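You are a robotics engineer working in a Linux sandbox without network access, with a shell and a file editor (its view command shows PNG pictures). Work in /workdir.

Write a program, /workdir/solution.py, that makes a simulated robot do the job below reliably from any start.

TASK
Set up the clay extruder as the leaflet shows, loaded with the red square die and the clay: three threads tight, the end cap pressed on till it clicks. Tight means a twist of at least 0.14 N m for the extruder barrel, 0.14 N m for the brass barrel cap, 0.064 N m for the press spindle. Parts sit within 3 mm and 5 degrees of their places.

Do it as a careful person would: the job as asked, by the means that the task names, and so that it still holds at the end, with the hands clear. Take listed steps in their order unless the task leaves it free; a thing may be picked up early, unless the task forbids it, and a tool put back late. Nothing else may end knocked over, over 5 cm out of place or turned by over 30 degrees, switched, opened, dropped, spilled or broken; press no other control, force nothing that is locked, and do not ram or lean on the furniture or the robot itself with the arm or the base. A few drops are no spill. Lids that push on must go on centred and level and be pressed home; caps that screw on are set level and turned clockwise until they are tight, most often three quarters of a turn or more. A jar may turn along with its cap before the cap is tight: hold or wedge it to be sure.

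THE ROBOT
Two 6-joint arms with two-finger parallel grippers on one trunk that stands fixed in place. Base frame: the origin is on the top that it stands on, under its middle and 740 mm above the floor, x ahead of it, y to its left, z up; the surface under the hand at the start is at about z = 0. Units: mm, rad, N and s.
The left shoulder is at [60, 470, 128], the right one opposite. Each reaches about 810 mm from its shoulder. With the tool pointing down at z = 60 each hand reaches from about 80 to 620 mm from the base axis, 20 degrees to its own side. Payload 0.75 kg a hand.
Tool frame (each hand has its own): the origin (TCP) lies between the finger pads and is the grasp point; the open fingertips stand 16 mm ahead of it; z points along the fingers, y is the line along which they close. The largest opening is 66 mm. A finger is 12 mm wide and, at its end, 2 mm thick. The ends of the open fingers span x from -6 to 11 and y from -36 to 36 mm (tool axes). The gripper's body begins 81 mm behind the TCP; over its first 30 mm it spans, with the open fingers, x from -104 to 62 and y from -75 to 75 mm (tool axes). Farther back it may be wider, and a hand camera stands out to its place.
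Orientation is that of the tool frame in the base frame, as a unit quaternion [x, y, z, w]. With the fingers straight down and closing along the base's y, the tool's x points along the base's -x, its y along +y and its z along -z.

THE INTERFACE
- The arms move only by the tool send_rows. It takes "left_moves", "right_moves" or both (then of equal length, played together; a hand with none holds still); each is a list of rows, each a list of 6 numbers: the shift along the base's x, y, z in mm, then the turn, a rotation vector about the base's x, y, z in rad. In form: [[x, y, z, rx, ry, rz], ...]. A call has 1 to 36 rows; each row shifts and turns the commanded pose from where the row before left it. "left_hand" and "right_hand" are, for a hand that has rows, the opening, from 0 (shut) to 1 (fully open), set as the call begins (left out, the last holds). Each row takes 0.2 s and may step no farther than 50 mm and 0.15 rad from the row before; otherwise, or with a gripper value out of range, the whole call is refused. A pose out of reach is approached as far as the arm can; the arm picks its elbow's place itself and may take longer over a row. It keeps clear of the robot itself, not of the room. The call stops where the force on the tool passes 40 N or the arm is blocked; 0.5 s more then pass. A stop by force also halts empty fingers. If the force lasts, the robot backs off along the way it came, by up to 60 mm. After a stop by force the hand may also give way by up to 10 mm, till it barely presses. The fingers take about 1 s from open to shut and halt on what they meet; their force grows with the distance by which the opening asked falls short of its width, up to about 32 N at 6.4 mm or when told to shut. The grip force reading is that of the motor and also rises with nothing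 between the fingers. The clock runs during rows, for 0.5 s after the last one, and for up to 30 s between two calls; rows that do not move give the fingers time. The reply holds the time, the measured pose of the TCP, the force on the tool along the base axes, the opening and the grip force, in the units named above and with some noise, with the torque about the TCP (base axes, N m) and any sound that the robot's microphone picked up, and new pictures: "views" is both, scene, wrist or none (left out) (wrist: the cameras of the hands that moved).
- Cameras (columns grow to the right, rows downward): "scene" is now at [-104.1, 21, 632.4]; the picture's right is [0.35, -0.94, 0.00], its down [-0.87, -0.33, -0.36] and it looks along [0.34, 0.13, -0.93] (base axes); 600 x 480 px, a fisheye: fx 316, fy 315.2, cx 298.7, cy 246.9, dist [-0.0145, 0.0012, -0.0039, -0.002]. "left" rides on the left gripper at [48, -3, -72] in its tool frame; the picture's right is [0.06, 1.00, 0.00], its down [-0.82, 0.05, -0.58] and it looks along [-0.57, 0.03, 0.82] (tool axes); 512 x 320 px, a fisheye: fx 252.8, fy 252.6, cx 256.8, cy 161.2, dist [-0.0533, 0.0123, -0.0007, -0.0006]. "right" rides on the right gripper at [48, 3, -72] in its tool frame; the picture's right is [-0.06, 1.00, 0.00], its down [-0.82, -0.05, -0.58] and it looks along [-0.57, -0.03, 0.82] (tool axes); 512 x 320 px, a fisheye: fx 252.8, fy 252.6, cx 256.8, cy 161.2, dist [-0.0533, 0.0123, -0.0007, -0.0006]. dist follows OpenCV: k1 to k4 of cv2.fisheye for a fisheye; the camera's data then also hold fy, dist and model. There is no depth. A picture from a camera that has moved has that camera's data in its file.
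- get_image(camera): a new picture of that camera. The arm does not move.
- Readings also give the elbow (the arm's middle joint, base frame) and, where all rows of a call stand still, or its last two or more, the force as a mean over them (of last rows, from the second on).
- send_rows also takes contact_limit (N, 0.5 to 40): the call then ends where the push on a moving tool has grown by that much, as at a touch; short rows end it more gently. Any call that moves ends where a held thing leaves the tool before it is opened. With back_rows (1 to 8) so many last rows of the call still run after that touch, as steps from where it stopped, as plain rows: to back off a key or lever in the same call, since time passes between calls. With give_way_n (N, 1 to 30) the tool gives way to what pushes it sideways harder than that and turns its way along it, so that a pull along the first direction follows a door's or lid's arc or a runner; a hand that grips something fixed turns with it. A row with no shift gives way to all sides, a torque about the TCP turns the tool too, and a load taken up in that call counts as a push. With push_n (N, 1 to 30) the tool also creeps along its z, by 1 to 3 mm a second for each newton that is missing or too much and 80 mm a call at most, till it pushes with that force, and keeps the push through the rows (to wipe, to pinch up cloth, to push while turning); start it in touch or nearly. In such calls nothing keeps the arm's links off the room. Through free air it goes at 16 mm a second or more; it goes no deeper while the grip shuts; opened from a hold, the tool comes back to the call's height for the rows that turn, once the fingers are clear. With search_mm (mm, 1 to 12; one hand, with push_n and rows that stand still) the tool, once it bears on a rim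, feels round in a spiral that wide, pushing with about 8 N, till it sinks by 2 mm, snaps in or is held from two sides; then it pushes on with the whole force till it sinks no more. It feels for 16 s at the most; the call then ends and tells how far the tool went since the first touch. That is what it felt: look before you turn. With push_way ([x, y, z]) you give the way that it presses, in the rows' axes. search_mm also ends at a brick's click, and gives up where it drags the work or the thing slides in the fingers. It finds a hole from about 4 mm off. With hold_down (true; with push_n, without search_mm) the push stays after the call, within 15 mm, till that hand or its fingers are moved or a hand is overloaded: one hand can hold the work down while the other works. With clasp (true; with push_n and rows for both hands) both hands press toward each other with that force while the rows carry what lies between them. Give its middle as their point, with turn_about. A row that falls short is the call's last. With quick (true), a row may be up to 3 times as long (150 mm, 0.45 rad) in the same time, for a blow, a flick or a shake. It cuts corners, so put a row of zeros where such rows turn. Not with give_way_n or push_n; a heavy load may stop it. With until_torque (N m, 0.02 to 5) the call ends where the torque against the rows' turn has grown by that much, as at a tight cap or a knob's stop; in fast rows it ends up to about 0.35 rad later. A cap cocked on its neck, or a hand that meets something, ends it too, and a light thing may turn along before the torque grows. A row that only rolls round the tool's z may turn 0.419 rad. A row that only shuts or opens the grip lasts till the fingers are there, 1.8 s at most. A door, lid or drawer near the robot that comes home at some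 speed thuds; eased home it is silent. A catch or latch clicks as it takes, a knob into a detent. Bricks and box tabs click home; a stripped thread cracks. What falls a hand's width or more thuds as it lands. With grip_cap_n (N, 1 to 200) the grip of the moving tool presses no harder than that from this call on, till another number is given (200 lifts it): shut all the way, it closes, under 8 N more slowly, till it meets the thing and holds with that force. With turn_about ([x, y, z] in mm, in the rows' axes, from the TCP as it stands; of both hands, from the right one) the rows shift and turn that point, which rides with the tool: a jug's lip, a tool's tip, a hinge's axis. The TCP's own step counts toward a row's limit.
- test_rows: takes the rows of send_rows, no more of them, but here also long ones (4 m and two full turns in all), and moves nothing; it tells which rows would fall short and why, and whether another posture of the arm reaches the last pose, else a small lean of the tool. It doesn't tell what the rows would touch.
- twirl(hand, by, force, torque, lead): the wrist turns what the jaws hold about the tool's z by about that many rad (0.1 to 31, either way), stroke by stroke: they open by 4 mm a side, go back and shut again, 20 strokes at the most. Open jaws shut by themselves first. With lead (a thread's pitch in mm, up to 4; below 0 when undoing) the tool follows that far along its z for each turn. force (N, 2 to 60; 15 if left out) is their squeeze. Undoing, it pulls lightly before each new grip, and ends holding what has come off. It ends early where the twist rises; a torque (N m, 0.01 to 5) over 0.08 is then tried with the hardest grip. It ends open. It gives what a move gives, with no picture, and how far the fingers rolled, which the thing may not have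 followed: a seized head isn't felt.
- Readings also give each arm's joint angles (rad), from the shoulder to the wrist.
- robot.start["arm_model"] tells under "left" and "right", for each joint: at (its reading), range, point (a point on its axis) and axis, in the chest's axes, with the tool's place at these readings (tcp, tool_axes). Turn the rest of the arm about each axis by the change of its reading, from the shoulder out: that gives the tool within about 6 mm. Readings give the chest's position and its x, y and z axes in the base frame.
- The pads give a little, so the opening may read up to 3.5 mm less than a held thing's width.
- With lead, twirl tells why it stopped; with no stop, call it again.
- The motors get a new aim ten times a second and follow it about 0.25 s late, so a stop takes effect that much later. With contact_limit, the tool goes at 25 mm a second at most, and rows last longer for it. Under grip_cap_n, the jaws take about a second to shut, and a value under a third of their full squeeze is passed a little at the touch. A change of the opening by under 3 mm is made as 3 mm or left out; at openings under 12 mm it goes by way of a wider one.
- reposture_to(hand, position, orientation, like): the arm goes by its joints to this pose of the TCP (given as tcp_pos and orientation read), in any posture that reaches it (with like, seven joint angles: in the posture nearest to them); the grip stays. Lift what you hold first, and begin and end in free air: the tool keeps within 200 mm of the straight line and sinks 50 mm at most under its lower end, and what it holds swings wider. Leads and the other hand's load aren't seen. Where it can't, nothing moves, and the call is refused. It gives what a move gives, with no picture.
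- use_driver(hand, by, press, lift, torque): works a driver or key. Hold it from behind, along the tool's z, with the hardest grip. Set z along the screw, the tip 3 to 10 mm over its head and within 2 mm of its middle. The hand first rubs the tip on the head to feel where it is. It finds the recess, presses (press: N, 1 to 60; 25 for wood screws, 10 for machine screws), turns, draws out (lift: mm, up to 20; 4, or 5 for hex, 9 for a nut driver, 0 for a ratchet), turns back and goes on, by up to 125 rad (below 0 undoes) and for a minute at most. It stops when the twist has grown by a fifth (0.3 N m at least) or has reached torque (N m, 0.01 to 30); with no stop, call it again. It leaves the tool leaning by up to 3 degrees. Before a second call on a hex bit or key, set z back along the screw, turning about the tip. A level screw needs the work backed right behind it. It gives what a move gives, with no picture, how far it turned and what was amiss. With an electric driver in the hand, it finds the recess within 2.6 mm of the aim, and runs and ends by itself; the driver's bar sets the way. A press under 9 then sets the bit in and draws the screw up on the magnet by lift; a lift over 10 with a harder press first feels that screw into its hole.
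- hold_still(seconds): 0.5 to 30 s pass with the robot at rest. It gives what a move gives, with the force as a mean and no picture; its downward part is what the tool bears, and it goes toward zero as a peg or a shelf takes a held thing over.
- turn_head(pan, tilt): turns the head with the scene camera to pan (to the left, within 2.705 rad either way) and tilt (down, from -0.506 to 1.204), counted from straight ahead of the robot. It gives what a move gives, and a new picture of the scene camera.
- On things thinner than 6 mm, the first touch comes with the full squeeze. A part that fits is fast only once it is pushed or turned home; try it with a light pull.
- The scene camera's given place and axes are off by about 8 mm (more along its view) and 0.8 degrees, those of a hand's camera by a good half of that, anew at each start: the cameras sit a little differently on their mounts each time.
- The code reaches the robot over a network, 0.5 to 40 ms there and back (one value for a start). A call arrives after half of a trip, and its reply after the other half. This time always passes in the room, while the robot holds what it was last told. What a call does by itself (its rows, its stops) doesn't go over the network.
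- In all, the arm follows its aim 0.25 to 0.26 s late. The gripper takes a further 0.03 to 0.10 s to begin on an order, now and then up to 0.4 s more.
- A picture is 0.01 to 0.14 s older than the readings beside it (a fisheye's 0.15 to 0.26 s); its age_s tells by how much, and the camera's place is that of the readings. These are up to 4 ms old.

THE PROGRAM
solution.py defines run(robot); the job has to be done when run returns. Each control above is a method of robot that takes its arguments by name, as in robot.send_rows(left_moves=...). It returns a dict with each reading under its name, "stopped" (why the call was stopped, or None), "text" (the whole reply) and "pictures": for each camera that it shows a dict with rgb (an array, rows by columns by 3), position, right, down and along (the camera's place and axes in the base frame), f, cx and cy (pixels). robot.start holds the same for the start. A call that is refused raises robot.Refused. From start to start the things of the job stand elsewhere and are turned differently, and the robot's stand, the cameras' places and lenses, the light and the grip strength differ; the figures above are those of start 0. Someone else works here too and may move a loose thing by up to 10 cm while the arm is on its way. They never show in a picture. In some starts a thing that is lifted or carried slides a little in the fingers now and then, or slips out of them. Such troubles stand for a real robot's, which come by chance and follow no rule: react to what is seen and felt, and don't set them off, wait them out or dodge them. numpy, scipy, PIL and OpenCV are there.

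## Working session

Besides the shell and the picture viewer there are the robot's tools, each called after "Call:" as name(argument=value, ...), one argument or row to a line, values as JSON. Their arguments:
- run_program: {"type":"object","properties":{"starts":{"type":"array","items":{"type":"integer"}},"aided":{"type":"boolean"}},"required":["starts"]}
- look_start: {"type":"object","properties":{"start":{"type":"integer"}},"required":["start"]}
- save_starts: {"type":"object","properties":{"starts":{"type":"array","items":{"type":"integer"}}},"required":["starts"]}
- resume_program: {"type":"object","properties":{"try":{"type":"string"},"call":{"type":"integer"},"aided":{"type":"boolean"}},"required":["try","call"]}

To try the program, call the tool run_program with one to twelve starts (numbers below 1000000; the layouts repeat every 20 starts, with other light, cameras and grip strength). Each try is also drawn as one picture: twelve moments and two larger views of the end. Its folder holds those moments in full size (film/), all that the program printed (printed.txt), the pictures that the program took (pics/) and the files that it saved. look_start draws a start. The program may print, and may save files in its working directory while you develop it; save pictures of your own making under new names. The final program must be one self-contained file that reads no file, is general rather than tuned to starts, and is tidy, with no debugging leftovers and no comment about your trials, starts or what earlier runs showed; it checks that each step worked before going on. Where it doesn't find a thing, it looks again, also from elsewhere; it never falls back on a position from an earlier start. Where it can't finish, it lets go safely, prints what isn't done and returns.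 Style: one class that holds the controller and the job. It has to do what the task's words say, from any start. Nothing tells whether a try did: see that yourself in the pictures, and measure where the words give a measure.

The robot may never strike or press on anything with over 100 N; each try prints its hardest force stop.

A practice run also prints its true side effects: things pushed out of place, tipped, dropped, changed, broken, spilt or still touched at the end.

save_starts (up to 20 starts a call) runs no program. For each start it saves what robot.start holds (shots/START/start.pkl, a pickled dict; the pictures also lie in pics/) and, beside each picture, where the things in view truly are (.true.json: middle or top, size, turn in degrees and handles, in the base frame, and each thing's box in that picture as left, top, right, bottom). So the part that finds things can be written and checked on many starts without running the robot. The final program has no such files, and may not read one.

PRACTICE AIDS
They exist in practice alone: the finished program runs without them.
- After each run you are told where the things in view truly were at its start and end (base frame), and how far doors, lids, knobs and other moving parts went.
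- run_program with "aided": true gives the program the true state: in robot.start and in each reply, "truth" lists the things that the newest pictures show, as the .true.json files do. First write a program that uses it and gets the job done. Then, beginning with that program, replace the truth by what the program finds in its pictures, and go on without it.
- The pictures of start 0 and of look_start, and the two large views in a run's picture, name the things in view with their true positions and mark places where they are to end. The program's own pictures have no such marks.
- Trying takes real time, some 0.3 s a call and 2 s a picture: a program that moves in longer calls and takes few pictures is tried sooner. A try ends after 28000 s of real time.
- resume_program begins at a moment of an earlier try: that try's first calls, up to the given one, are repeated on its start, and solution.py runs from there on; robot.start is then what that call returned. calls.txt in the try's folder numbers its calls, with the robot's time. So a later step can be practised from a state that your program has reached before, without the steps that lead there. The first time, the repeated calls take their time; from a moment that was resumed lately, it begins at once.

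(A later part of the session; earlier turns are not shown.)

```bash
cd /workdir/work; cat src/60_seeing.py
```

```text
    # -------- seeing

    def bare_view(self, arm):
        self.send(arm, [STILL], views='wrist')
        return make_view(self.reply['pictures'][arm.name])

    def hand_view(self, arm):
        """A picture by the hand's camera, with the fingers masked."""
        view = self.bare_view(arm)
        joints = self.posture(arm)
        keep = np.r_[np.ones(9), np.full(6, np.exp(-norm(joints - arm.seen_from) / 0.6))]
        arm.state, arm.seen_from = keep * arm.state, joints
        arm.cov = np.outer(keep, keep) * arm.cov + np.diag((1.01 - keep ** 2) * np.r_[np.zeros(9), LOCAL_ERROR] ** 2)
        view.eye, view.camera = arm, lambda state: self.tool(arm, joints, state) @ arm.mount
        view.mask |= finger_mask(view, arm.mount, self.opening(arm))
        return view

    def head_view(self, pan):
        """A picture by the head's camera, with the robot's own body masked."""
        self.reply = self.robot.turn_head(pan=pan, tilt=1.2)
        view = make_view(self.robot.get_image(camera='scene')['pictures']['scene'])
        view.eye, view.camera = self.head, lambda state: view.given @ twist(state)
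        back = inv(view.camera(self.head.state))
        for arm in self.arms:
            middles, radii = self.balls(arm, self.posture(arm), self.opening(arm))
            middles = apply(back, middles[0])
            sizes = view.focal[0] * (radii + 8) / norm(middles, axis=1)
            for pixel, size in zip(project(view, middles), sizes):
                cv2.circle(view.mask, (int(pixel[0]), int(pixel[1])), int(size), 1, -1)
            view.mask |= silhouette(view, back @ standing(*arm.shoulder[:2]), [tube(108, 0, 60)])
        view.mask |= silhouette(view, back, [tube(52, 0, 80)])
        return view

    @staticmethod
    def cover(view, things):
        """Masks things that are known."""
        for solids, where in things:
            view.mask |= silhouette(view, inv(view.camera(view.eye.state)) @ where, solids)

    def register(self, view, solids, where, doubt, reaches, others=()):
        """Fits solids at about a pose, and the camera's own state with them. The doubt is that of the pose."""
        size, back = len(view.eye.state), inv(view.camera(view.eye.state))
        level = standing(*where[:3, 3], yaw_of(where))
        tip = inv(level) @ where

        def place(state):
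            return inv(view.camera(state[:size])) @ level @ twist(state[size:]) @ tip

        cov = np.diag(np.r_[np.zeros(size), doubt] ** 2)
        cov[:size, :size] = view.eye.cov
        near = [(some, back @ at) for some, at in others if norm((at - where)[:2, 3]) < 220]
        result = fit(view, solids, place, np.r_[view.eye.state, np.zeros(6)], cov, reaches, near)
        result.pose, result.frame = level @ twist(result.state[size:]) @ tip, place(result.state)
        return result

    @staticmethod
    def learn(view, result):
        """Keeps what a good fit tells about the camera."""
        size = len(view.eye.state)
        view.eye.state, view.eye.cov = result.state[:size], result.cov[:size, :size]

    def fit_mount(self, arm):
        """Finds how the hand's camera sits, from the fingers' edges at three openings."""
        state, cov = np.zeros(6), np.diag([3, 3, 5, 0.005, 0.005, 0.005]) ** 2
        for opening in (40, 20, FULL_OPENING):
            self.set_fingers(arm, opening)
            view = self.bare_view(arm)
            result = fit(view, finger_edges(self.opening(arm)), lambda some: inv(nominal_mount(arm.side) @ twist(some)),
                         state, cov, (7, 4, 3, 2))
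            if result.found > 0.6:
                state, cov = result.state, result.cov
        arm.mount = nominal_mount(arm.side) @ twist(state)

    def sight_stand(self, view, reaches=(5, 3, 2, 2)):
        """Corrects the camera's state by the extruder as it stands. Tells whether that was seen."""
        result = self.register(view, self.stack(), self.stand, EXACT, reaches, self.things(skip=('stand',)))
        if result.found > 0.45:
            self.learn(view, result)
        return result.found > 0.45

    def viewpoints(self, arm, points, distances):
        """Postures above all loose things from which the hand's camera sees most of some points, best first."""
        target, back = np.mean(points, 0), inv(self.stand)
        options = lattice(np.arctan2(*(target - arm.shoulder)[1::-1]) + span(1.6, 0.4), (0, 0.25, 0.5, 0.75), distances)
        cameras = pose(target, pointing(options[:, 0], options[:, 1]) @ arm.mount[:3, :3] @ about(0, 0.2))
        cameras = cameras @ pose(np.outer(-options[:, 2], UP))
        joints = self.postures(arm, cameras @ inv(arm.mount))
        cost = awkwardness(joints) + options[:, 2] / 100
        cost[self.clearance(arm, joints, FULL_OPENING, self.obstacles(arm) + [(TABLE, standing(z=70))]) < 40] = np.inf
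        seen = np.isfinite(cost) * [np.mean(~hidden(self.stack(), apply(back, points), eye))
                                    for eye in apply(back, cameras[:, :3, 3])]
        cost[seen < 0.7 * seen.max()] = np.inf
        return joints[np.argsort(cost)[:np.isfinite(cost).sum()]]

    def look_round(self, arm, points, distances, count):
        """Yields pictures of some points from postures that differ as much as can be."""
        self.park(self.other(arm))
        options, used = self.viewpoints(arm, points, distances), []
        for _ in range(min(count, len(options))):
            novelty = np.min([norm(options - old, axis=1) for old in used], 0) if used else 0
            used.append(options[np.argmax(novelty - np.linspace(0, 0.5, len(options)))])
            try:
                self.travel(arm, used[-1])
            except RuntimeError:
                continue
            yield self.hand_view(arm)

    def calibrate(self, arm):
        """Learns how the hand's camera sits and, from the stand, the errors of the arm's readings."""
        self.fit_mount(arm)
        seen = 0
        for view in self.look_round(arm, apply(self.stand, [(-90, 0, 10), (60, 0, 60)]), (210, 250, 290), 8):
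            seen += self.sight_stand(view, (9, 7, 5, 3, 2, 2))
            if seen == 4:
                arm.calibrated = True
                return
        raise RuntimeError(f'the {arm.name} hand does not see the stand')

    def measure(self, view, name, doubt):
        """Corrects a thing's place by a hand's picture. Tells whether it was seen there."""
        thing, others = KINDS[name], self.things(skip=(name,))
        result = self.register(view, thing.solids, self.places[name], doubt, (4, 3, 2, 2), others)
        if result.found > 0.4 and name in ('die', 'wheel', 'spindle') and upright(result.pose):
            result = self.register(view, thing.solids, self.turned_right(view, thing, result), doubt, (3, 2, 2), others)
        if result.found > 0.5:
            self.learn(view, result)
            self.places[name] = result.pose
        return result.found > 0.5

    @staticmethod
    def turned_right(view, thing, result):
        """The fitted pose, turned so that the thing's hole or hexagon lies on the picture's edges."""
        yaws, shifts = span(np.pi / thing.folds, 0.04), lattice(span(0.4, 0.4), span(0.4, 0.4), [0])
        frames = result.frame @ pose(turn=about(2, yaws))
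        scores = sum(np.array([shift_scores(view, frame, [solid], shifts, 0.8, [(thing.solids, frame)]).max()
                               for frame in frames]) for solid in thing.solids if solid.kind != 'tube')
        return result.pose @ standing(yaw=yaws[scores.argmax()])

    # -------- finding things

    def seek(self, view, name):
        """Where a thing is on the table by its colour and its edges, or None. It may lie if it has been upset."""
        best, least = None, 0.75
        for thing in variants(name, name in self.upset):
            for peak in colour_peaks(view, thing, self.leaflet, 4):
                result = self.register(view, thing.solids, peak, on_table(name, peak, 4), (4, 3, 2, 2))
                colour = colour_score(view, result.frame, thing)
                score = result.found + 0.6 * colour
                score -= 0.15 * sum(other == name and alike(old, result.pose) for other, old in self.refuted)
                if colour > 0.2 and score > least:
                    best, least = result.pose, score
        return best

    def note(self, view, names):
        """Notes the places of those of the things that a picture shows. Gives the names of the others."""
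        self.cover(view, self.things(skip=names))
        for name in list(names):
            where = self.seek(view, name)
            if where is not None:
                self.put(name, where)
                self.cover(view, [(KINDS[name].solids, where)])
                names = [other for other in names if other != name]
        return names

    def recognise(self, view, name, middle):
        """The pose of a part that stands or lies any way round at about a point, or None."""
        others, results = self.things(skip=(name,)), []
        for thing in variants(name, True):
            for yaw in np.add.outer(thing.yaws[::2], thing.flips).flat:
                guess = standing(*middle[:2], 0, yaw) @ thing.rest
                results.append(self.register(view, thing.solids, guess, on_table(name, guess, 10), (6, 4, 3, 2), others))
        best = max(results, key=lambda result: result.merit + result.found)
        return best.pose if best.found > 0.55 else None

    def identify(self, name):
        """Looks closely at a part that has been upset, to see where it is and which way up."""
        middle = apply(self.places[name], KINDS[name].height / 2 * UP)
        arms = sorted(self.arms, key=lambda arm: -arm.side * middle[1])
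        for view in chain.from_iterable(self.look_round(arm, [middle], (170, 210, 260), 2) for arm in arms):
            self.sight_stand(view)
            where = self.recognise(view, name, middle)
            if where is not None:
                return self.put(name, where)
        self.forget(name)
        raise RuntimeError(f'the {name} is not where it seemed to be')

    def put(self, name, where):
        """Notes a thing's place on the table; the spindle goes with its block till it is drawn out."""
        self.places[name] = grounded(where) if upright(where) else where
        self.first_places.setdefault(name, self.places[name])
        if name == 'block' and self.spindle_in_block:
            self.places['spindle'] = raised(self.places[name], SPINDLE_IN_BLOCK)

    def forget(self, name):
        """Drops the place of a thing that was not seen there, unless it is fast on the extruder."""
        if name not in self.fastened and self.wound.get(name, 0) < 0.9 * TURN:
            self.wound.pop(name, None)
            self.upset.add(name)
            self.refuted.append((name, self.places.pop(name)))
        if name == 'block' and self.spindle_in_block:
            del self.places['spindle']

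    def find_leaflet(self, view):
        """The pose at which the leaflet's sheet best covers what is white."""
        white = view.tones[..., 0] > np.median(table_tones(view)[..., 0]) + 0.25
        paper = np.where(view.mask, 0.4, cv2.morphologyEx(white.astype(np.uint8), cv2.MORPH_CLOSE, np.ones((7, 7))))
        back = inv(view.camera(self.head.state))
        sheet = apply(LEAFLET_FACE, lattice(np.linspace(-60, 360, 29), np.linspace(-270, 270, 37), [0]))
        inside = distance([LEAFLET_SHEET], apply(inv(LEAFLET_FACE), sheet)) < 0.1
        best = np.array([600.0, 0.0, 0.0])
        for steps in ((32, 60, 0.12), (8, 12, 0.03), (2, 3, 0.01)):
            options = best + lattice(*(span(5 * step, step) for step in steps))
            points = np.array([apply(back @ standing(x, y, 0, yaw), sheet) for x, y, yaw in options])
            best = options[(read_at(paper, project(view, points)) @ (2.0 * inside - 1)).argmax()]
        return standing(best[0], best[1], 0, best[2])

    def survey(self):
        """Finds the stand and the loose things with the head's camera. What is hidden now keeps its place."""
        names = self.loose()
        for pan in (0.0, 0.6, -0.6):
            view = self.head_view(pan)
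            if self.stand is None:
                self.leaflet = self.find_leaflet(view)
                found = self.seek(view, 'stand')
                self.stand = None if found is None else grounded(found)
            if self.stand is not None:
                self.sight_stand(view, (3, 2, 2))
                names = self.note(view, names)
            if not self.missing():
                break
        if self.stand is None:
            raise RuntimeError('the stand is not seen')

    def loose(self):
        """The things that should be on the table by themselves."""
        others = ['stand', *self.fitted] + ['spindle'] * self.spindle_in_block
        return [name for name in KINDS if name not in others and not self.mounted(name)]

    def missing(self):
        return [name for name in self.loose() if name not in self.places]

    def search(self):
        """Looks for missing things with the hands' cameras, first where the extruder hides the table from the head."""
        behind = self.stand[:3, 3] * (1 + 110 / norm(self.stand[:3, 3]))
        for target in [behind, *lattice((400, 220, 60), (150, -150, 330, -330), [0])]:
            for arm in sorted(self.arms, key=lambda some: -some.side * target[1])[:1 + (target is behind)]:
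                if any(name not in self.fitted and name not in self.places for name in ORDER):
                    for view in self.look_round(arm, [target], (260, 300), 1):
                        self.sight_stand(view)
                        self.note(view, self.missing())
```

```bash
cd /workdir/work; cat src/70_handling.py src/90_job.py
```

```text
    # -------- choosing grasps

    def pick_costs(self, arm, name, tools, opening):
        """What it costs to come down to each tool pose and to lift the part from there."""
        joints = np.array([self.postures(arm, raised(tools, share * (headroom(name) + 15))) for share in (0, 0.5, 1)])
        costs = awkwardness(joints).max(0)
        for posture in arm.shunned:
            costs += 12 * np.exp(-(norm(joints[0] - posture, axis=1) / 0.25) ** 2)
        fine = np.isfinite(costs)
        if fine.any():
            obstacles = self.obstacles(arm, (name,))
            gaps = np.min([self.clearance(arm, some[fine], opening, obstacles) for some in joints], 0)
            costs[fine] += np.where(gaps > 1, 0.04 * np.maximum(12 - gaps, 0) ** 2, np.inf)
        return costs

    def seat_yaws(self, name):
        """The turns that a part may have on the extruder."""
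        if name == 'wheel' and 'spindle' in self.fitted:
            return yaw_of(self.fitted['spindle']) + TURN / 12 + np.arange(6) * TURN / 6
        return np.linspace(0, TURN, {'tray': 2, 'die': 4}.get(name, 72), endpoint=False)

    def nearest_yaw(self, name, yaw):
        return yaw + min(wrap(self.seat_yaws(name) - yaw), key=abs)

    def seat_costs(self, arm, name, grasp, yaws):
        """What it costs to fit a part that is held so, for each turn of the part."""
        joints = np.array([self.postures(arm, self.stand @ where(name, yaws) @ grasp) for where in (resting, entering)])
        costs = awkwardness(joints).max(0)
        fine = np.isfinite(costs)
        if fine.any():
            obstacles = self.obstacles(arm, (name,) if name == 'tray' else (name, 'stand'))
            gaps = np.min([self.clearance(arm, some[fine], STEPS[name].width + 10, obstacles) for some in joints], 0)
            costs[fine] += np.where(gaps > 2, 0.02 * np.maximum(12 - gaps, 0) ** 2, np.inf)
        return costs

    def fitting_costs(self, arm, name, tilt, azimuths):
        """What it costs to fit a part that is gripped from each azimuth; a thread needs room to turn."""
        costs = self.seat_costs(arm, name, grasp_of(STEPS[name], 0, tilt), np.linspace(0, TURN, 72, endpoint=False))
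        turned = np.round((azimuths[:, None] + self.seat_yaws(name)) / TURN * 72).astype(int) % 72
        return costs[turned].min(1) + (25 / max(np.isfinite(costs).sum() - 8, 0.01) if STEPS[name].pitch else 0)

    def spots(self, arm, name, lean):
        """Poses (spots by turns) at which a part can be set aside, clear of everything, and what they cost."""
        angles = np.linspace(0, TURN, 24, endpoint=False)
        turns, size = pose(turn=about(2, angles)) @ tipped(name, lean), breadth(name) + KINDS[name].height / 2 * np.sin(lean)
        if name in BYSTANDERS:
            return self.first_places[name] @ turns[None], 20 * abs(wrap(angles))
        if name == 'spindle' and not lean:
            return raised(self.places['block'] @ turns[None], SPINDLE_IN_BLOCK), 0
        points = lattice(np.arange(120, 460, 20), span(400, 20), [0])
        extruder = [tube(85, 0, 250)] + TRAY_LANE * ('tray' not in self.fitted)
        others = self.obstacles(arm, (name,)) + [(extruder, self.stand)]
        room = np.min([distance(solids, apply(inv(where), points + 4 * UP)) for solids, where in others], 0)
        crowding = 0.002 * np.maximum(55 + size - room, 0) ** 2 + 100 * (room < 12 + size)
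        order, chosen = crowding + abs(points[:, 1]) / 150, []
        for _ in range(16):
            chosen.append(order.argmin())
            order[norm(points - points[chosen[-1]], axis=1) < 45] = np.inf
        return pose(points[chosen])[:, None] @ turns, crowding[chosen, None]

    def aside_costs(self, arm, name, spots, grasp, width):
        """What it costs to set a part that is held so at each of the poses that spots gives."""
        places, crowding = spots
        costs = self.pick_costs(arm, name, places.reshape(-1, 4, 4) @ grasp, min(width + 14, FULL_OPENING))
        return costs.reshape(len(places), -1) + crowding

    def standing_grasps(self, arm, name, to_fit):
        """Yields grasps of a standing part, a tilt at a time, with their costs and, if asked, those of fitting it."""
        azimuths = np.linspace(0, TURN, STEPS[name].ways or 24, endpoint=False)
        for tilt in TILTS:
            later = self.fitting_costs(arm, name, tilt, azimuths) if to_fit else 0
            yield grasp_of(STEPS[name], azimuths, tilt), tilt_cost(tilt) + later

    def righting_grasps(self, arm, name, where, lean):
        """Yields grasps of a fallen part from either end, a tilt at a time, with the costs of turning it back too."""
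        fall, spots = FALLS[name], self.spots(arm, name, lean)
        for tilt in RIGHTING_TILTS:
            tools = pose(apply(where, fall.height * UP), pointing(yaw_of(where) + np.array([0, np.pi]), tilt))
            grasps = inv(where) @ tools @ pose(-PINCH - 2.5 * UP)
            later = [self.aside_costs(arm, name, spots, grasp, fall.width).min()
                     + (np.pi - tip_of(tipped(name, lean) @ grasp)) ** 2 for grasp in grasps]
            yield grasps, tilt ** 2 + np.array(later)

    def plan(self, name, arms, where, to_fit=True):
        """The best way to pick a part. If it has fallen, the plan tells at what lean it is to be let go again."""
        best = Record(cost=100.0, arm=None, lean=None, width=STEPS[name].width, over=headroom(name))
        if not upright(where):
            tip = min(FALLS[name].leans, key=lambda some: abs(some - tip_of(where)))
            best.lean, best.width, best.over = FALLS[name].leans[tip] if to_fit else tip, FALLS[name].width, 45
        for arm in arms:
            for grasps, common in (self.standing_grasps(arm, name, to_fit) if upright(where) else
                                   self.righting_grasps(arm, name, where, best.lean)):
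                common = common + 0.05 * abs(self.postures(arm, where @ grasps) - self.posture(arm))[:, 5]
                for spare, extra in ((18, 0), (9, 0.6)):
                    opening = min(best.width + spare, FULL_OPENING)
                    costs = self.pick_costs(arm, name, where @ grasps, opening) + common + extra
                    if costs.min() < best.cost:
                        best.cost, best.arm, best.grasp, best.opening = costs.min(), arm, grasps[costs.argmin()], opening
        return best

    def choose(self, name, arms, to_fit):
        """The best plan that the robot's own body allows."""
        for _ in range(20):
            plan = self.plan(name, arms, self.places[name], to_fit)
            if plan.arm is None:
                break
            arm, tool = plan.arm, self.places[name] @ plan.grasp
            above, plan.posture = self.postures(arm, np.array([raised(tool, plan.over + 15), raised(tool, -2)]))
            self.park(self.other(arm))
            if not self.falls_short(arm, [*self.leg(arm, self.posture(arm), above, 80), plan.posture]):
                return plan
            arm.shunned.append(plan.posture)
        raise RuntimeError(f'the {name} cannot be gripped where it stands')

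    # -------- picking and carrying

    def hover(self, arm, tool, highest, lowest):
        """Goes over a tool pose, as high between two heights as the arm reaches."""
        stops = self.postures(arm, np.array([raised(tool, height) for height in np.linspace(highest, lowest, 6)]))
        gaps = self.clearance(arm, stops, self.opening(arm), self.obstacles(arm), self.load(arm))
        fine = within_range(stops) & (gaps > min(gaps[-1], 10) - 1)
        self.travel(arm, stops[fine.argmax() if fine.any() else -1])

    def examine(self, arm, name, doubt):
        """Measures by the hand's camera where a part is."""
        view, mounted = self.hand_view(arm), self.mounted(name)
        subject = 'block' if name == 'spindle' and self.spindle_in_block else name
        self.sight_stand(view)
        doubt = on_extruder(name) if mounted else on_table(subject, self.places[subject], doubt)
        if not self.measure(view, subject, doubt):
            self.forget(subject)
            raise RuntimeError(f'the {name} is not where it was')
        if not mounted:
            self.put(subject, self.places[subject])
        if subject != name and not self.measure(view, name, IN_BLOCK):
            self.spindle_in_block = False
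            self.forget(name)
            raise RuntimeError('the spindle is not in its block')

    def close_on(self, arm, name, width):
        self.set_fingers(arm, 0, grip_cap_n=STEPS[name].force)
        if not -5 < self.opening(arm) - width < 3:
            raise RuntimeError(f'the fingers did not close on the {name}')

    def take(self, name, to_fit):
        """Grips a part, choosing the grasp anew as the part is measured ever better. Gives the arm."""
        plan = self.choose(name, self.arms, to_fit)
        arm = plan.arm
        try:
            for height, doubt in ((55 if plan.lean is None else 5, 8), (0, 3)):
                self.set_fingers(arm, FULL_OPENING if height else plan.opening)
                self.hover(arm, self.places[name] @ plan.grasp, plan.over + height, plan.over)
                self.examine(arm, name, doubt)
                plan = self.choose(name, [arm], to_fit)
            tool = self.places[name] @ plan.grasp
            self.set_fingers(arm, plan.opening)
            if norm(row_between(tool, self.tool(arm))[3:]) > 0.15:
                self.hover(arm, tool, plan.over, plan.over)
            self.settle(arm, raised(tool, plan.over), tolerance=1.2)
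            self.glide(arm, self.line(arm, raised(tool, 1.5), 6))
            self.settle(arm, tool, tolerance=1.2 if plan.lean is None else 2)
            self.close_on(arm, name, plan.width)
        except RuntimeError:
            arm.shunned.append(plan.posture)
            raise
        uncentred = untwist(inv(self.tool(arm)) @ tool) * (1, 0, 1, 0, 1, 1)
        arm.held, arm.grip, arm.lean = name, twist(uncentred) @ inv(plan.grasp), plan.lean
        del self.places[name]
        self.upset -= {name} if plan.lean is None else set()
        self.spindle_in_block &= name != 'spindle'
        return arm

    def pick(self, name, to_fit):
        arm = self.take(name, to_fit)
        self.rise(arm, 45 if name == 'spindle' else 25, 6)
        return arm

    def check_grip(self, arm):
        """Measures how the part lies in the fingers. Gives the picture, with the part masked.

        A part can slide the way it falls and pivot between the pads. Its apparent size tells little, so the fit
        may also shift it along the line of sight, and that shift is dropped.
        """
        view, thing = self.hand_view(arm), KINDS[arm.held]
        fall, sight, middle = -self.tool(arm)[2, :3], PINCH - arm.mount[:3, 3], pose(PINCH)
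        blockers = [(self.stack(), inv(view.camera(arm.state)) @ self.stand)]

        def held(state):
            return pose(state[6] * fall) @ middle @ twist(state) @ inv(middle) @ arm.grip

        def place(state):
            return inv(arm.mount) @ pose(state[7] * sight) @ held(state)

        def guess(doubt, reaches):
            return fit(view, thing.solids, place, np.zeros(8), np.diag(doubt) ** 2, reaches, blockers)

        same = guess([0.2, 0.5, 0.2, 0.006, 0.006, 0.015, 0.2, 0.015], (3, 2, 2))
        slid = guess([0.3, 0.6, 0.3, 0.02, 0.13, 0.04, 4, 0.015], (6, 4, 3, 2, 2))
        result = slid if slid.merit > same.merit + 0.04 else same
        if result.found < 0.5:
            knocked = guess([3, 1, 3, 0.03, 0.25, 0.06, 4, 0.015], (6, 4, 3, 2, 2))
            result = knocked if knocked.merit > result.merit + 0.1 else result
        if result.found < 0.35:
            raise RuntimeError(f'the {arm.held} is not seen in the fingers')
        arm.grip = held(result.state)
        view.mask |= grown(silhouette(view, place(result.state), thing.solids), 3)
        return view

    def carry(self, arm, goal):
        """Carries the held part to a pose in the stand's axes, correcting by the hand's camera on the way down."""
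        goal = self.stand @ goal
        self.hover(arm, goal @ inv(arm.grip), 30, 0)
        self.sight_stand(self.check_grip(arm))
        self.glide(arm, self.line(arm, raised(goal, 1.5) @ inv(arm.grip), 6))
        for _ in range(2):
            self.sight_stand(self.check_grip(arm))
            self.settle(arm, goal @ inv(arm.grip), arm.grip[:3, 3], 1.5)

    def bring(self, arm):
        """Carries the held part to where its fitting begins. Gives its turn there, or None if the hand can't fit it."""
        name = arm.held
        self.check_grip(arm)
        yaws = self.seat_yaws(name)
        costs = self.seat_costs(arm, name, inv(arm.grip), yaws)
        if STEPS[name].pitch:
            strokes = self.strokes(arm, name, resting(name) @ inv(arm.grip), yaws)
            costs += 2 * abs(strokes - 0.75 * strokes.max())
        if not np.isfinite(costs.min()):
            return None
        self.carry(arm, entering(name, yaws[costs.argmin()]))
        return yaws[costs.argmin()]

    def let_go(self, arm, where):
        """Opens the fingers on a part that has been set at a pose in the stand's axes, and lifts the hand off it."""
        name = arm.held
        self.relax(arm)
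        self.set_fingers(arm, max(self.opening(arm), STEPS[name].width) + 14)
        arm.held, self.places[name] = None, self.stand @ where
        self.rise(arm, headroom(name) + 15)

    def free_spot(self, arm):
        """Where to set the held part aside: well clear of everything and handy for a hand that can fit it."""
        name, best, least = arm.held, None, 100
        spots = self.spots(arm, name, arm.lean or 0)
        for places, costs in zip(spots[0], self.aside_costs(arm, name, spots, inv(arm.grip), self.opening(arm))):
            if costs.min() < least:
                place = places[costs.argmin()]
                cost = costs.min() + min(self.plan(name, self.arms, settled(name, place)).cost, 20)
                best, least = (place, cost) if cost < least else (best, least)
        if best is None:
            raise RuntimeError(f'there is no free place for the {name}')
        return best

    def set_aside(self, arm):
        """Sets the held part on a free spot of the table, or the spindle back into its block."""
        name, goal = arm.held, inv(self.stand) @ self.free_spot(arm)
        rims = [BLOCK.high] * (name == 'spindle' and not arm.lean)
        self.carry(arm, raised(goal, rims[0] - goal[2, 3] + 10 if rims else 10))
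        if rims:
            if not self.measure(self.check_grip(arm), 'block', on_table('block', self.places['block'], 4)):
                raise RuntimeError('the block is not where it was')
            goal[:2, 3] = (inv(self.stand) @ self.places['block'])[:2, 3]
        if not self.lower(arm, goal, rims) and self.held_at(arm)[2, 3] > goal[2, 3] + 12:
            raise RuntimeError(f'the {name} does not go down')
        self.spindle_in_block |= bool(rims)
        self.let_go(arm, goal if rims else settled(name, goal))
    # -------- the job

    def free_hand(self, arm, keep):
        """After a setback: leaves a part that is in, opens an empty hand, and sets a held part aside unless it is kept."""
        name = arm.held
        self.relax(arm)
        if name is not None:
            at, seat = self.held_at(arm), resting(name)
            if name in self.wound or (self.is_down(arm, seat) and not STEPS[name].pitch):
                return self.let_go(arm, standing(*seat[:2, 3], at[2, 3], yaw_of(at)))
            if self.opening(arm) > STEPS[name].width - 6:
                self.withdraw(arm)
                return None if keep else self.set_aside(arm)
            self.upset.add(name)
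            self.dropped = True
            self.spindle_in_block |= name == 'spindle'
        arm.held = None
        self.set_fingers(arm, self.opening(arm) + 10)

    def withdraw(self, arm):
        """Takes a held part back out of the extruder."""
        at, entry = self.held_at(arm), entering(arm.held)
        if norm(at[:2, 3]) < 100 and at[2, 3] < entry[2, 3] + 5 * (arm.held == 'tray'):
            self.glide(arm, self.line(arm, self.stand @ pose((entry - at)[:3, 3]) @ at @ inv(arm.grip), 4))

    def take_stock(self, keep):
        """Frees the hands and finds out how everything stands."""
        for arm in self.arms:
            self.free_hand(arm, keep)
        if any(arm.held for arm in self.arms):
            return
        for arm in self.arms:
            self.park(arm)
        self.survey()
        for arm in self.arms:
            if not arm.calibrated:
                self.calibrate(arm)
        self.search()
        for name in [name for name in ORDER if self.mounted(name)]:
            self.inspect(self.nearest_arm(), name)

    def nearest_arm(self):
        return min(self.arms, key=lambda arm: norm(arm.shoulder - self.stand[:3, 3]))

    def in_the_way(self, name):
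        """A part that has to be set aside first: one in the tray's lane, or this one if no hand can fit it from there."""
        if name == 'tray':
            for other in ORDER:
                if other in self.places and other not in ('tray', 'spindle'):
                    if distance(TRAY_LANE, apply(inv(self.stand), self.places[other][:3, 3] + UP)) < breadth(other):
                        return other
        limit = 100 if name == 'spindle' or name in self.moved or not upright(self.places[name]) else 5
        return name if self.plan(name, self.arms, self.places[name]).cost >= limit else None

    def deliver(self, arm):
        """Fits the held part, or sets it aside if the hand cannot fit it as it holds it."""
        yaw = self.bring(arm) if arm.lean is None else None
        if yaw is None:
            self.set_aside(arm)
        else:
            self.install(arm, yaw)

    def advance(self, name):
        """Does what comes next for a part."""
        arm = next((arm for arm in self.arms if arm.held == name), None)
        if arm is not None:
            self.deliver(arm)
        elif name not in self.places:
            self.places[name] = self.stand @ resting(name, self.seat_yaws(name)[0])
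            self.inspect(self.nearest_arm(), name)
        elif self.mounted(name):
            arm = self.take(name, False)
            self.install(arm, self.nearest_yaw(name, yaw_of(self.held_at(arm))))
        else:
            if name in self.upset and name in self.loose() and name in FALLS:
                self.identify(name)
            other = self.in_the_way(name)
            arm = self.pick(other or name, not other)
            if other:
                self.set_aside(arm)
                self.moved.add(other)
            else:
                self.deliver(arm)

    def fit_part(self, name):
        """Tells whether the part got fitted. After each setback stock is taken anew."""
        for attempt in range(14):
            try:
                if not self.informed:
                    self.take_stock(keep=attempt % 3 != 2 and name in [arm.held for arm in self.arms])
                    self.informed = True
                if name not in self.fitted:
                    self.advance(name)
            except (RuntimeError, self.robot.Refused) as setback:
                self.setback(setback)
                self.informed = False
            if name in self.fitted:
                return True
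        return False

    def tidy(self):
        """Puts back the other dies if a falling part has pushed them away."""
        self.take_stock(keep=False)
        for name in BYSTANDERS:
            if name in self.places and 35 < norm((self.places[name] - self.first_places[name])[:2, 3]) < 250:
                self.set_aside(self.pick(name, False))

    def persist(self, action):
        for _ in range(3):
            try:
                return action()
            except (RuntimeError, self.robot.Refused) as setback:
                self.setback(setback)

    def setback(self, setback):
        print(f'Setback: {setback}.')

    def run(self):
        done = all(self.fit_part(name) for name in ORDER)
        if self.dropped:
            self.persist(self.tidy)
        for arm in self.arms:
            self.persist(lambda: self.free_hand(arm, keep=False))
            self.persist(lambda: self.park(arm))
        print('The extruder is set up.' if done else
              'Not done: ' + ', '.join(name for name in ORDER if name not in self.fitted) + '.')


def run(robot):
    ExtruderJob(robot).run()
```

```bash
cd /workdir/work; cat src/30_vision.py src/10_shapes.py
```

```text
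# ---------------------------------------------------------------- pictures

def make_view(picture):
    """A picture as brightness, red and blue in logarithms, with its lens and a mask of what is of no use."""
    logs = np.log(cv2.GaussianBlur(picture['rgb'].astype(np.float32), (0, 0), 0.7) + 20)
    height, width = logs.shape[:2]
    rows, columns = np.mgrid[:height, :width]
    mask = np.hypot(columns - width / 2, rows - height / 2) > picture['f']
    mask[:3] = mask[-3:] = mask[:, :3] = mask[:, -3:] = True
    left, _, right = np.linalg.svd(np.c_[picture['right'], picture['down'], picture['along']])
    return Record(tones=np.dstack([logs.mean(2), logs[..., 0] - logs[..., 1], logs[..., 2] - logs[..., 1]]),
                  focal=np.array([picture['f'], picture['fy']]), middle=np.array([picture['cx'], picture['cy']]),
                  bend=picture['dist'], mask=mask.astype(np.uint8), given=pose(picture['position'], left @ right),
                  flows={}, table=None)


def project(view, points):
    """Pixels of points that are given in the fisheye's own axes."""
    radius = np.hypot(points[..., 0], points[..., 1]) + 1e-9
    angle = np.minimum(np.arctan2(radius, points[..., 2]), 1.5)
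    scale = angle * np.polyval(np.r_[view.bend[::-1], 1], angle ** 2) / radius
    return view.middle + view.focal * points[..., :2] * scale[..., None]


def read_at(image, pixels, outside=0):
    """The image's values at a table (rows by columns by 2) of pixels."""
    return cv2.remap(image, pixels.astype(np.float32), None, cv2.INTER_LINEAR, borderValue=outside)


def silhouette(view, frame, solids):
    """The pixels that the solids cover; frame is their pose in the camera's axes."""
    image = np.zeros_like(view.mask)
    for solid in solids:
        points = apply(frame, outline([solid], inv(frame)[:3, 3], 4)[0])
        if (points[:, 2] > 0).sum() > 2:
            pixels = project(view, points[points[:, 2] > 0])
            cv2.fillConvexPoly(image, cv2.convexHull(pixels.round().astype(np.int32)), 1)
    return image


def grown(image, pixels):
    return cv2.dilate(image, cv2.getStructuringElement(cv2.MORPH_ELLIPSE, (2 * pixels + 1,) * 2))


def table_tones(view):
    """What the bare table would look like at each pixel, with its light and shade."""
    if view.table is None:
        pixels = project(view, apply(inv(view.camera(view.eye.state)), TABLE_POINTS))[None]
        usual = np.median(read_at(view.tones, pixels)[read_at(view.mask, pixels, 1) == 0], 0)
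        apart = view.tones - usual
        bare = ((norm(apart[..., 1:], axis=2) < 0.05) & (view.mask == 0)).astype(np.float32)
        shade, weight = (cv2.GaussianBlur(image, (0, 0), 25) for image in (bare * apart[..., 0], bare))
        view.table = usual + (shade / (weight + 0.02))[..., None] * (1, 0, 0)
    return view.table


def likeness(view, thing):
    """How well each pixel has the thing's colour, from 0 to 1."""
    apart = (((view.tones - table_tones(view) - thing.colour) / thing.spread) ** 2).sum(2)
    return ((view.mask == 0) / (1 + (apart / 4.5) ** 3)).astype(np.float32)


def colour_score(view, frame, thing):
    """The share of the thing's colour inside its patch, less that around the thing."""
    like, free = likeness(view, thing), view.mask == 0
    patch = silhouette(view, frame, thing.patch) > 0
    whole = silhouette(view, frame, thing.solids)
    around = (grown(whole, 5) > grown(whole, 1)) & free
    if (patch & free).sum() < max(10, 0.3 * patch.sum()) or not around.any():
        return 0.0
    return like[patch & free].mean() - like[around].mean()


def edges_of(view, frame, solids, step, blockers=()):
    """The visible edge points of solids: their places, pixels, normals in the picture and weights.

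    Solids that are given as a pair of arrays are ready points and directions.
    Blockers are pairs of solids and their pose in the camera's axes.
    """
    if isinstance(solids, tuple):
        points, ways = solids
        keep = np.ones(len(points), bool)
    else:
        points, ways = outline(solids, inv(frame)[:3, 3], step)
        keep = ~hidden(solids, points, inv(frame)[:3, 3])
    for others, where in blockers:
        keep &= ~hidden(others, apply(inv(where) @ frame, points), inv(where)[:3, 3])
    pixels = project(view, apply(frame, points))
    along = (project(view, apply(frame, points + 0.1 * ways)) - pixels) * 10 * step
    length = norm(along, axis=1) + 1e-9
    keep &= read_at(view.mask, pixels[None], 1)[0] == 0
    normals = np.c_[-along[:, 1], along[:, 0]] / length[:, None]
    return points[keep], pixels[keep], normals[keep], np.minimum(length[keep] / 4, 1)


def flow(view, blur):
    """The blurred field of edge directions, as doubled angles."""
    if blur not in view.flows:
        dx, dy = (cv2.Sobel(view.tones, cv2.CV_32F, *order) / 8 for order in ((1, 0), (0, 1)))
        xx, xy, yy = (dx * dx).sum(2), (dx * dy).sum(2), (dy * dy).sum(2)
        strength = np.sqrt(xx + yy) + 1e-6
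        gain = (view.mask == 0) / strength / (strength + 0.04)
        view.flows[blur] = cv2.GaussianBlur(np.dstack([(xx - yy) * gain, 2 * xy * gain]), (0, 0), blur)
    return view.flows[blur]


def shift_scores(view, frame, solids, shifts, blur, blockers=()):
    """How well the solids' edges lie on the picture's, for each shift along their own axes."""
    points, _, normals, weights = edges_of(view, frame, solids, 4, blockers)
    if len(points) < 5:
        return np.zeros(len(shifts))
    doubled = np.c_[normals[:, 0] ** 2 - normals[:, 1] ** 2, 2 * normals.prod(1)] * weights[:, None] / weights.sum()
    return np.concatenate([
        np.einsum('spk,pk->s', read_at(flow(view, blur), project(view, apply(frame, points + some[:, None]))), doubled)
        for some in np.array_split(shifts, 1 + len(shifts) // 500)])


def best_shift(view, solids, place, mean, cov, blur, blockers):
    """Shifts the solids, as far as the covariance allows, onto the picture's edges. Gives the score and the state."""
    frame, moves = place(mean), slopes(place, mean)[:3]
    eye, spread = inv(frame)[:3, 3], moves @ cov @ moves.T
    step = 1.2 * blur * max(norm(eye), 60) / view.focal[0]
    axes = np.linalg.svd(eye[None])[2]
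    reaches = 3 * np.sqrt(np.diag(axes @ spread @ axes.T))
    shifts = lattice(span(reaches[0], 2.5 * step), span(reaches[1], step), span(reaches[2], step)) @ axes
    unlikely = np.einsum('si,ij,sj->s', shifts, np.linalg.inv(spread + step ** 2 / 4 * np.eye(3)), shifts)
    shifts, unlikely = shifts[unlikely < 10], unlikely[unlikely < 10]
    scores = shift_scores(view, frame, solids, shifts, blur, blockers) * (1 - 0.015 * unlikely)
    shift = np.linalg.solve(spread + step ** 2 / 12 * np.eye(3), shifts[scores.argmax()])
    return scores.max(), mean + cov @ moves.T @ shift


def nearest_edges(view, pixels, normals, reach):
    """For each pixel the offset along its normal to the likeliest edge, and that edge's strength."""
    offsets = np.arange(-reach - 1.5, reach + 1.6, 0.5)
    line = pixels[:, None] + offsets[:, None] * normals[:, None]
    aside = 1.5 * np.c_[normals[:, 1], -normals[:, 0]][:, None]
    profile = sum(cv2.remap(view.tones, (line + side * aside).astype(np.float32), None, cv2.INTER_CUBIC,
                            borderMode=cv2.BORDER_REPLICATE) for side in (-1, 0, 1)) / 3
    slope = norm(profile[:, 4:] - profile[:, :-4], axis=2) / 2
    before, here, after, offsets = slope[:, :-2], slope[:, 1:-1], slope[:, 2:], offsets[3:-3]
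    merit = ((here >= before) & (here > after) & (read_at(view.mask, line[:, 3:-3], 1) == 0)) * np.minimum(here, 0.08)
    merit = merit * np.exp(-0.5 * (offsets / (0.6 * reach)) ** 2)
    best = np.arange(len(pixels)), merit.argmax(1)
    fraction = 0.25 * (before - after)[best] / np.minimum((before - 2 * here + after)[best], -1e-9)
    found = merit[best] > 0
    return np.where(found, offsets[best[1]] + fraction, 0), np.where(found, here[best], 0)


def slopes(place, state):
    """The twist of the pose place(state) per unit of each number of the state."""
    back = inv(place(state))
    steps = np.array([back @ place(state + step) - np.eye(4) for step in 1e-5 * np.eye(len(state))]) / 1e-5
    return np.vstack([steps[:, :3, 3].T, steps[:, 2, 1], steps[:, 0, 2], steps[:, 1, 0]])


def refine(view, solids, place, mean, cov, state, reaches, blockers):
    """Draws the solids' edges to the nearest of the picture's, which are sought within each reach (pixels) in turn."""
    prior = np.linalg.inv(cov)
    for reach in reaches:
        frame = place(state)
        points, pixels, normals, weights = edges_of(view, frame, solids, 2, blockers)
        if weights.sum() < 4:
            return Record(state=mean, cov=cov, found=0.0, merit=0.0)
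        offsets, strength = nearest_edges(view, pixels, normals, reach)
        rates = np.stack([((project(view, apply(frame @ twist(step), points)) - pixels) * normals).sum(1) / 1e-5
                          for step in 1e-5 * np.eye(6)], 1) @ slopes(place, state)
        trust = weights * np.clip((strength - 0.012) / 0.04, 0, 1) * min(2, 120 / weights.sum())
        step = np.zeros(len(state))
        for _ in range(4):
            pull = rates.T * trust / (1 + ((rates @ step - offsets) / (0.25 * reach)) ** 2) ** 1.5
            step = np.linalg.solve(pull @ rates + prior, pull @ offsets - prior @ (state - mean))
        state = state + step
    miss = rates @ step - offsets
    match = np.minimum(strength / 0.05, 1) * np.exp(-2 * miss ** 2)
    telling = weights * np.sqrt((rates @ np.linalg.inv(rates.T * weights @ rates + prior) * rates).sum(1))
    return Record(state=state, cov=np.linalg.inv(pull @ rates + prior),
                  found=np.average((abs(miss) < 1) & (strength > 0.02), weights=weights),
                  merit=np.average(match, weights=telling) - 0.002 * (state - mean) @ prior @ (state - mean))


def fit(view, solids, place, mean, cov, reaches, blockers=()):
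    """Fits the solids' edges to the picture. place(state) is their pose in the camera's axes.

    The state has a Gaussian prior. A coarse search, over shifts and the most doubtful turn, gives the starts.
    The result holds the new state, its covariance, the share of edges found and a merit to compare fits by.
    """
    turns = slopes(place, mean)[3:]
    sizes, axes = np.linalg.eigh(turns @ cov @ turns.T)
    lever = cov @ turns.T @ axes[:, -1] / sizes[-1]
    angles = span(1.6 * np.sqrt(sizes[-1]), 0.045)
    rest = cov - np.outer(lever, lever) * max(sizes[-1] - 0.025 ** 2, 0)
    starts = sorted((best_shift(view, solids, place, mean + angle * lever, rest, reaches[0] / 3, blockers)
                     for angle in angles), key=lambda start: -start[0])
    results = [refine(view, solids, place, mean, cov, state, reaches, blockers) for _, state in starts[:3]]
    return max(results, key=lambda result: result.merit)


def colour_peaks(view, thing, leaflet, count):
    """Poses on the table where the thing's footprint best covers its colour, clear of the leaflet's pictures."""
    cell = 2.5
    xs, ys = np.arange(-40, 620, cell), np.arange(-580, 580, cell)
    ground = np.dstack([*np.meshgrid(xs, ys), np.full((len(ys), len(xs)), thing.level)])
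    chart = read_at(likeness(view, thing), project(view, apply(inv(view.camera(view.eye.state)), ground)))
    size = norm(apply(thing.rest, outline(thing.patch, UP, 4)[0])[:, :2], axis=1).max()
    cells = np.dstack(np.meshgrid(span(size + 12, cell), span(size + 12, cell), [thing.level]))
    scores = []
    for yaw in thing.yaws:
        gap = distance(thing.patch, apply(inv(standing(yaw=yaw) @ thing.rest), cells))
        inside, around = gap < 0.01, (gap > 4) & (gap < 11)
        scores.append(cv2.filter2D(chart, -1, inside / inside.sum() - 0.8 * around / around.sum()))
    best, which = np.max(scores, 0), np.argmax(scores, 0)
    best[distance([LEAFLET_GROUND], apply(inv(leaflet), ground)) < 5] = 0
    peaks = []
    while len(peaks) < count and best.max() > 0.12:
        row, column = np.unravel_index(best.argmax(), best.shape)
        peaks += [standing(xs[column], ys[row], 0, thing.yaws[which[row, column]] + flip) @ thing.rest
                  for flip in thing.flips]
        cv2.circle(best, (int(column), int(row)), int(max(size, 20) / cell), 0, -1)
    return peaks


# ---------------------------------------------------------------- shapes

def tube(outer, low, high, inner=0.0):
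    return Record(kind='tube', outer=outer, inner=inner, low=low, high=high)


def bevelled(radius, high, bevel, low=0.0):
    """A cylinder with bevelled edges, as two tubes."""
    return [tube(radius, low + bevel, high - bevel), tube(radius - bevel, high - bevel, high)]


def prism(corners, low, high, sharp=True):
    return Record(kind='prism', corners=np.array(corners, float), low=low, high=high, sharp=sharp)


def box(x0, x1, y0, y1, low, high):
    return prism([(x0, y0), (x1, y0), (x1, y1), (x0, y1)], low, high)


def mark(corners, height):
    """A closed line on a level face, such as the edge of a hole."""
    return Record(kind='mark', corners=np.array(corners, float), low=height, high=height, sharp=False)


def ngon(count, radius, phase=0.0, middle=(0, 0)):
    angles = phase + np.arange(count) * TURN / count
    return np.c_[radius * np.cos(angles), radius * np.sin(angles)] + middle


def rounded(half_length, half_width, radius):
    """The corners of an oblong whose own corners are rounded."""
    arc = ngon(8, radius)[:3] + (half_length - radius, half_width - radius)
    half = np.vstack([arc, arc[::-1] * (-1, 1)])
    return np.vstack([half, -half])


def lifted(solids, height, yaw=0.0):
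    result = [Record(**{**vars(s), 'low': s.low + height, 'high': s.high + height}) for s in solids]
    for solid in result:
        if solid.kind != 'tube':
            solid.corners = solid.corners @ about(2, yaw)[:2, :2].T
    return result


def outline(solids, eye, step):
    """Points along the edges and contours that the eye may see, with their directions."""
    points, ways = [], []

    def shares(length):
        count = max(2, int(length / step))
        return (np.arange(count) + 0.5) / count

    def line(start, end):
        way = np.subtract(end, start)
        if norm(way) > 0.5:
            share = shares(norm(way))
            points.append(start + share[:, None] * way)
            ways.append(np.tile(way / norm(way), (len(share), 1)))

    for solid in solids:
        heights = {solid.low, solid.high}
        if solid.kind == 'tube':
            for radius in {solid.inner, solid.outer} - {0}:
                angles = shares(TURN * radius) * TURN
                for z in heights:
                    points.append(np.c_[radius * np.cos(angles), radius * np.sin(angles), np.full(len(angles), z)])
                    ways.append(np.c_[-np.sin(angles), np.cos(angles), 0 * angles])
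            half = np.arccos(solid.outer / max(norm(eye[:2]), solid.outer))
            for angle in np.arctan2(eye[1], eye[0]) + np.array([-half, half]):
                foot = solid.outer * np.array([np.cos(angle), np.sin(angle)])
                line(np.r_[foot, solid.low], np.r_[foot, solid.high])
        else:
            for start, end in zip(solid.corners, np.roll(solid.corners, -1, 0)):
                if solid.sharp:
                    line(np.r_[start, solid.low], np.r_[start, solid.high])
                for z in heights:
                    line(np.r_[start, z], np.r_[end, z])
    return np.vstack(points), np.vstack(ways)


def sides(corners):
    """Outward normals and offsets of a polygon's sides."""
    along = np.roll(corners, -1, 0) - corners
    normals = np.c_[along[:, 1], -along[:, 0]] / norm(along, axis=1)[:, None]
    return normals, (corners * normals).sum(1)


def hidden(solids, points, eye):
    """Tells for each point whether a solid lies between it and the eye."""
    ray = eye - points
    length = norm(ray, axis=1)
    ray = ray / length[:, None] + 1e-9
    result = np.zeros(len(points), bool)
    for solid in solids:
        if solid.kind == 'mark':
            continue
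        ends = (np.array([[solid.low + 0.02], [solid.high - 0.02]]) - points[:, 2]) / ray[:, 2]
        first, last = np.maximum(ends.min(0), 0), np.minimum(ends.max(0), length)
        if solid.kind == 'tube':
            flat = (ray[:, :2] ** 2).sum(1)
            nearest = -(points[:, :2] * ray[:, :2]).sum(1) / flat
            inside = 0
            for radius, sign in ((solid.outer - 0.05, 1), (solid.inner + 0.05, -1)):
                half = np.sqrt(np.maximum(nearest ** 2 + (radius ** 2 - (points[:, :2] ** 2).sum(1)) / flat, 0))
                inside += sign * np.maximum(np.minimum(last, nearest + half) - np.maximum(first, nearest - half), 0)
        else:
            normals, offsets = sides(solid.corners)
            rate = ray[:, :2] @ normals.T + 1e-12
            cross = (offsets - 0.05 - points[:, :2] @ normals.T) / rate
            inside = (np.minimum(last, np.where(rate > 0, cross, np.inf).min(1))
                      - np.maximum(first, np.where(rate < 0, cross, -np.inf).max(1)))
        result |= inside > 0.3
    return result


def distance(solids, points):
    """How far each point lies outside the solids; tubes count as full."""
    result = np.full(points.shape[:-1], np.inf)
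    for solid in solids:
        if solid.kind == 'mark':
            continue
        if solid.kind == 'tube':
            level = np.hypot(points[..., 0], points[..., 1]) - solid.outer
        else:
            normals, offsets = sides(solid.corners)
            level = (points[..., :2] @ normals.T - offsets).max(-1)
        upright = np.maximum(solid.low - points[..., 2], points[..., 2] - solid.high)
        outside = np.hypot(np.maximum(level, 0), np.maximum(upright, 0))
        result = np.minimum(result, outside + np.minimum(np.maximum(level, upright), 0))
    return result
```

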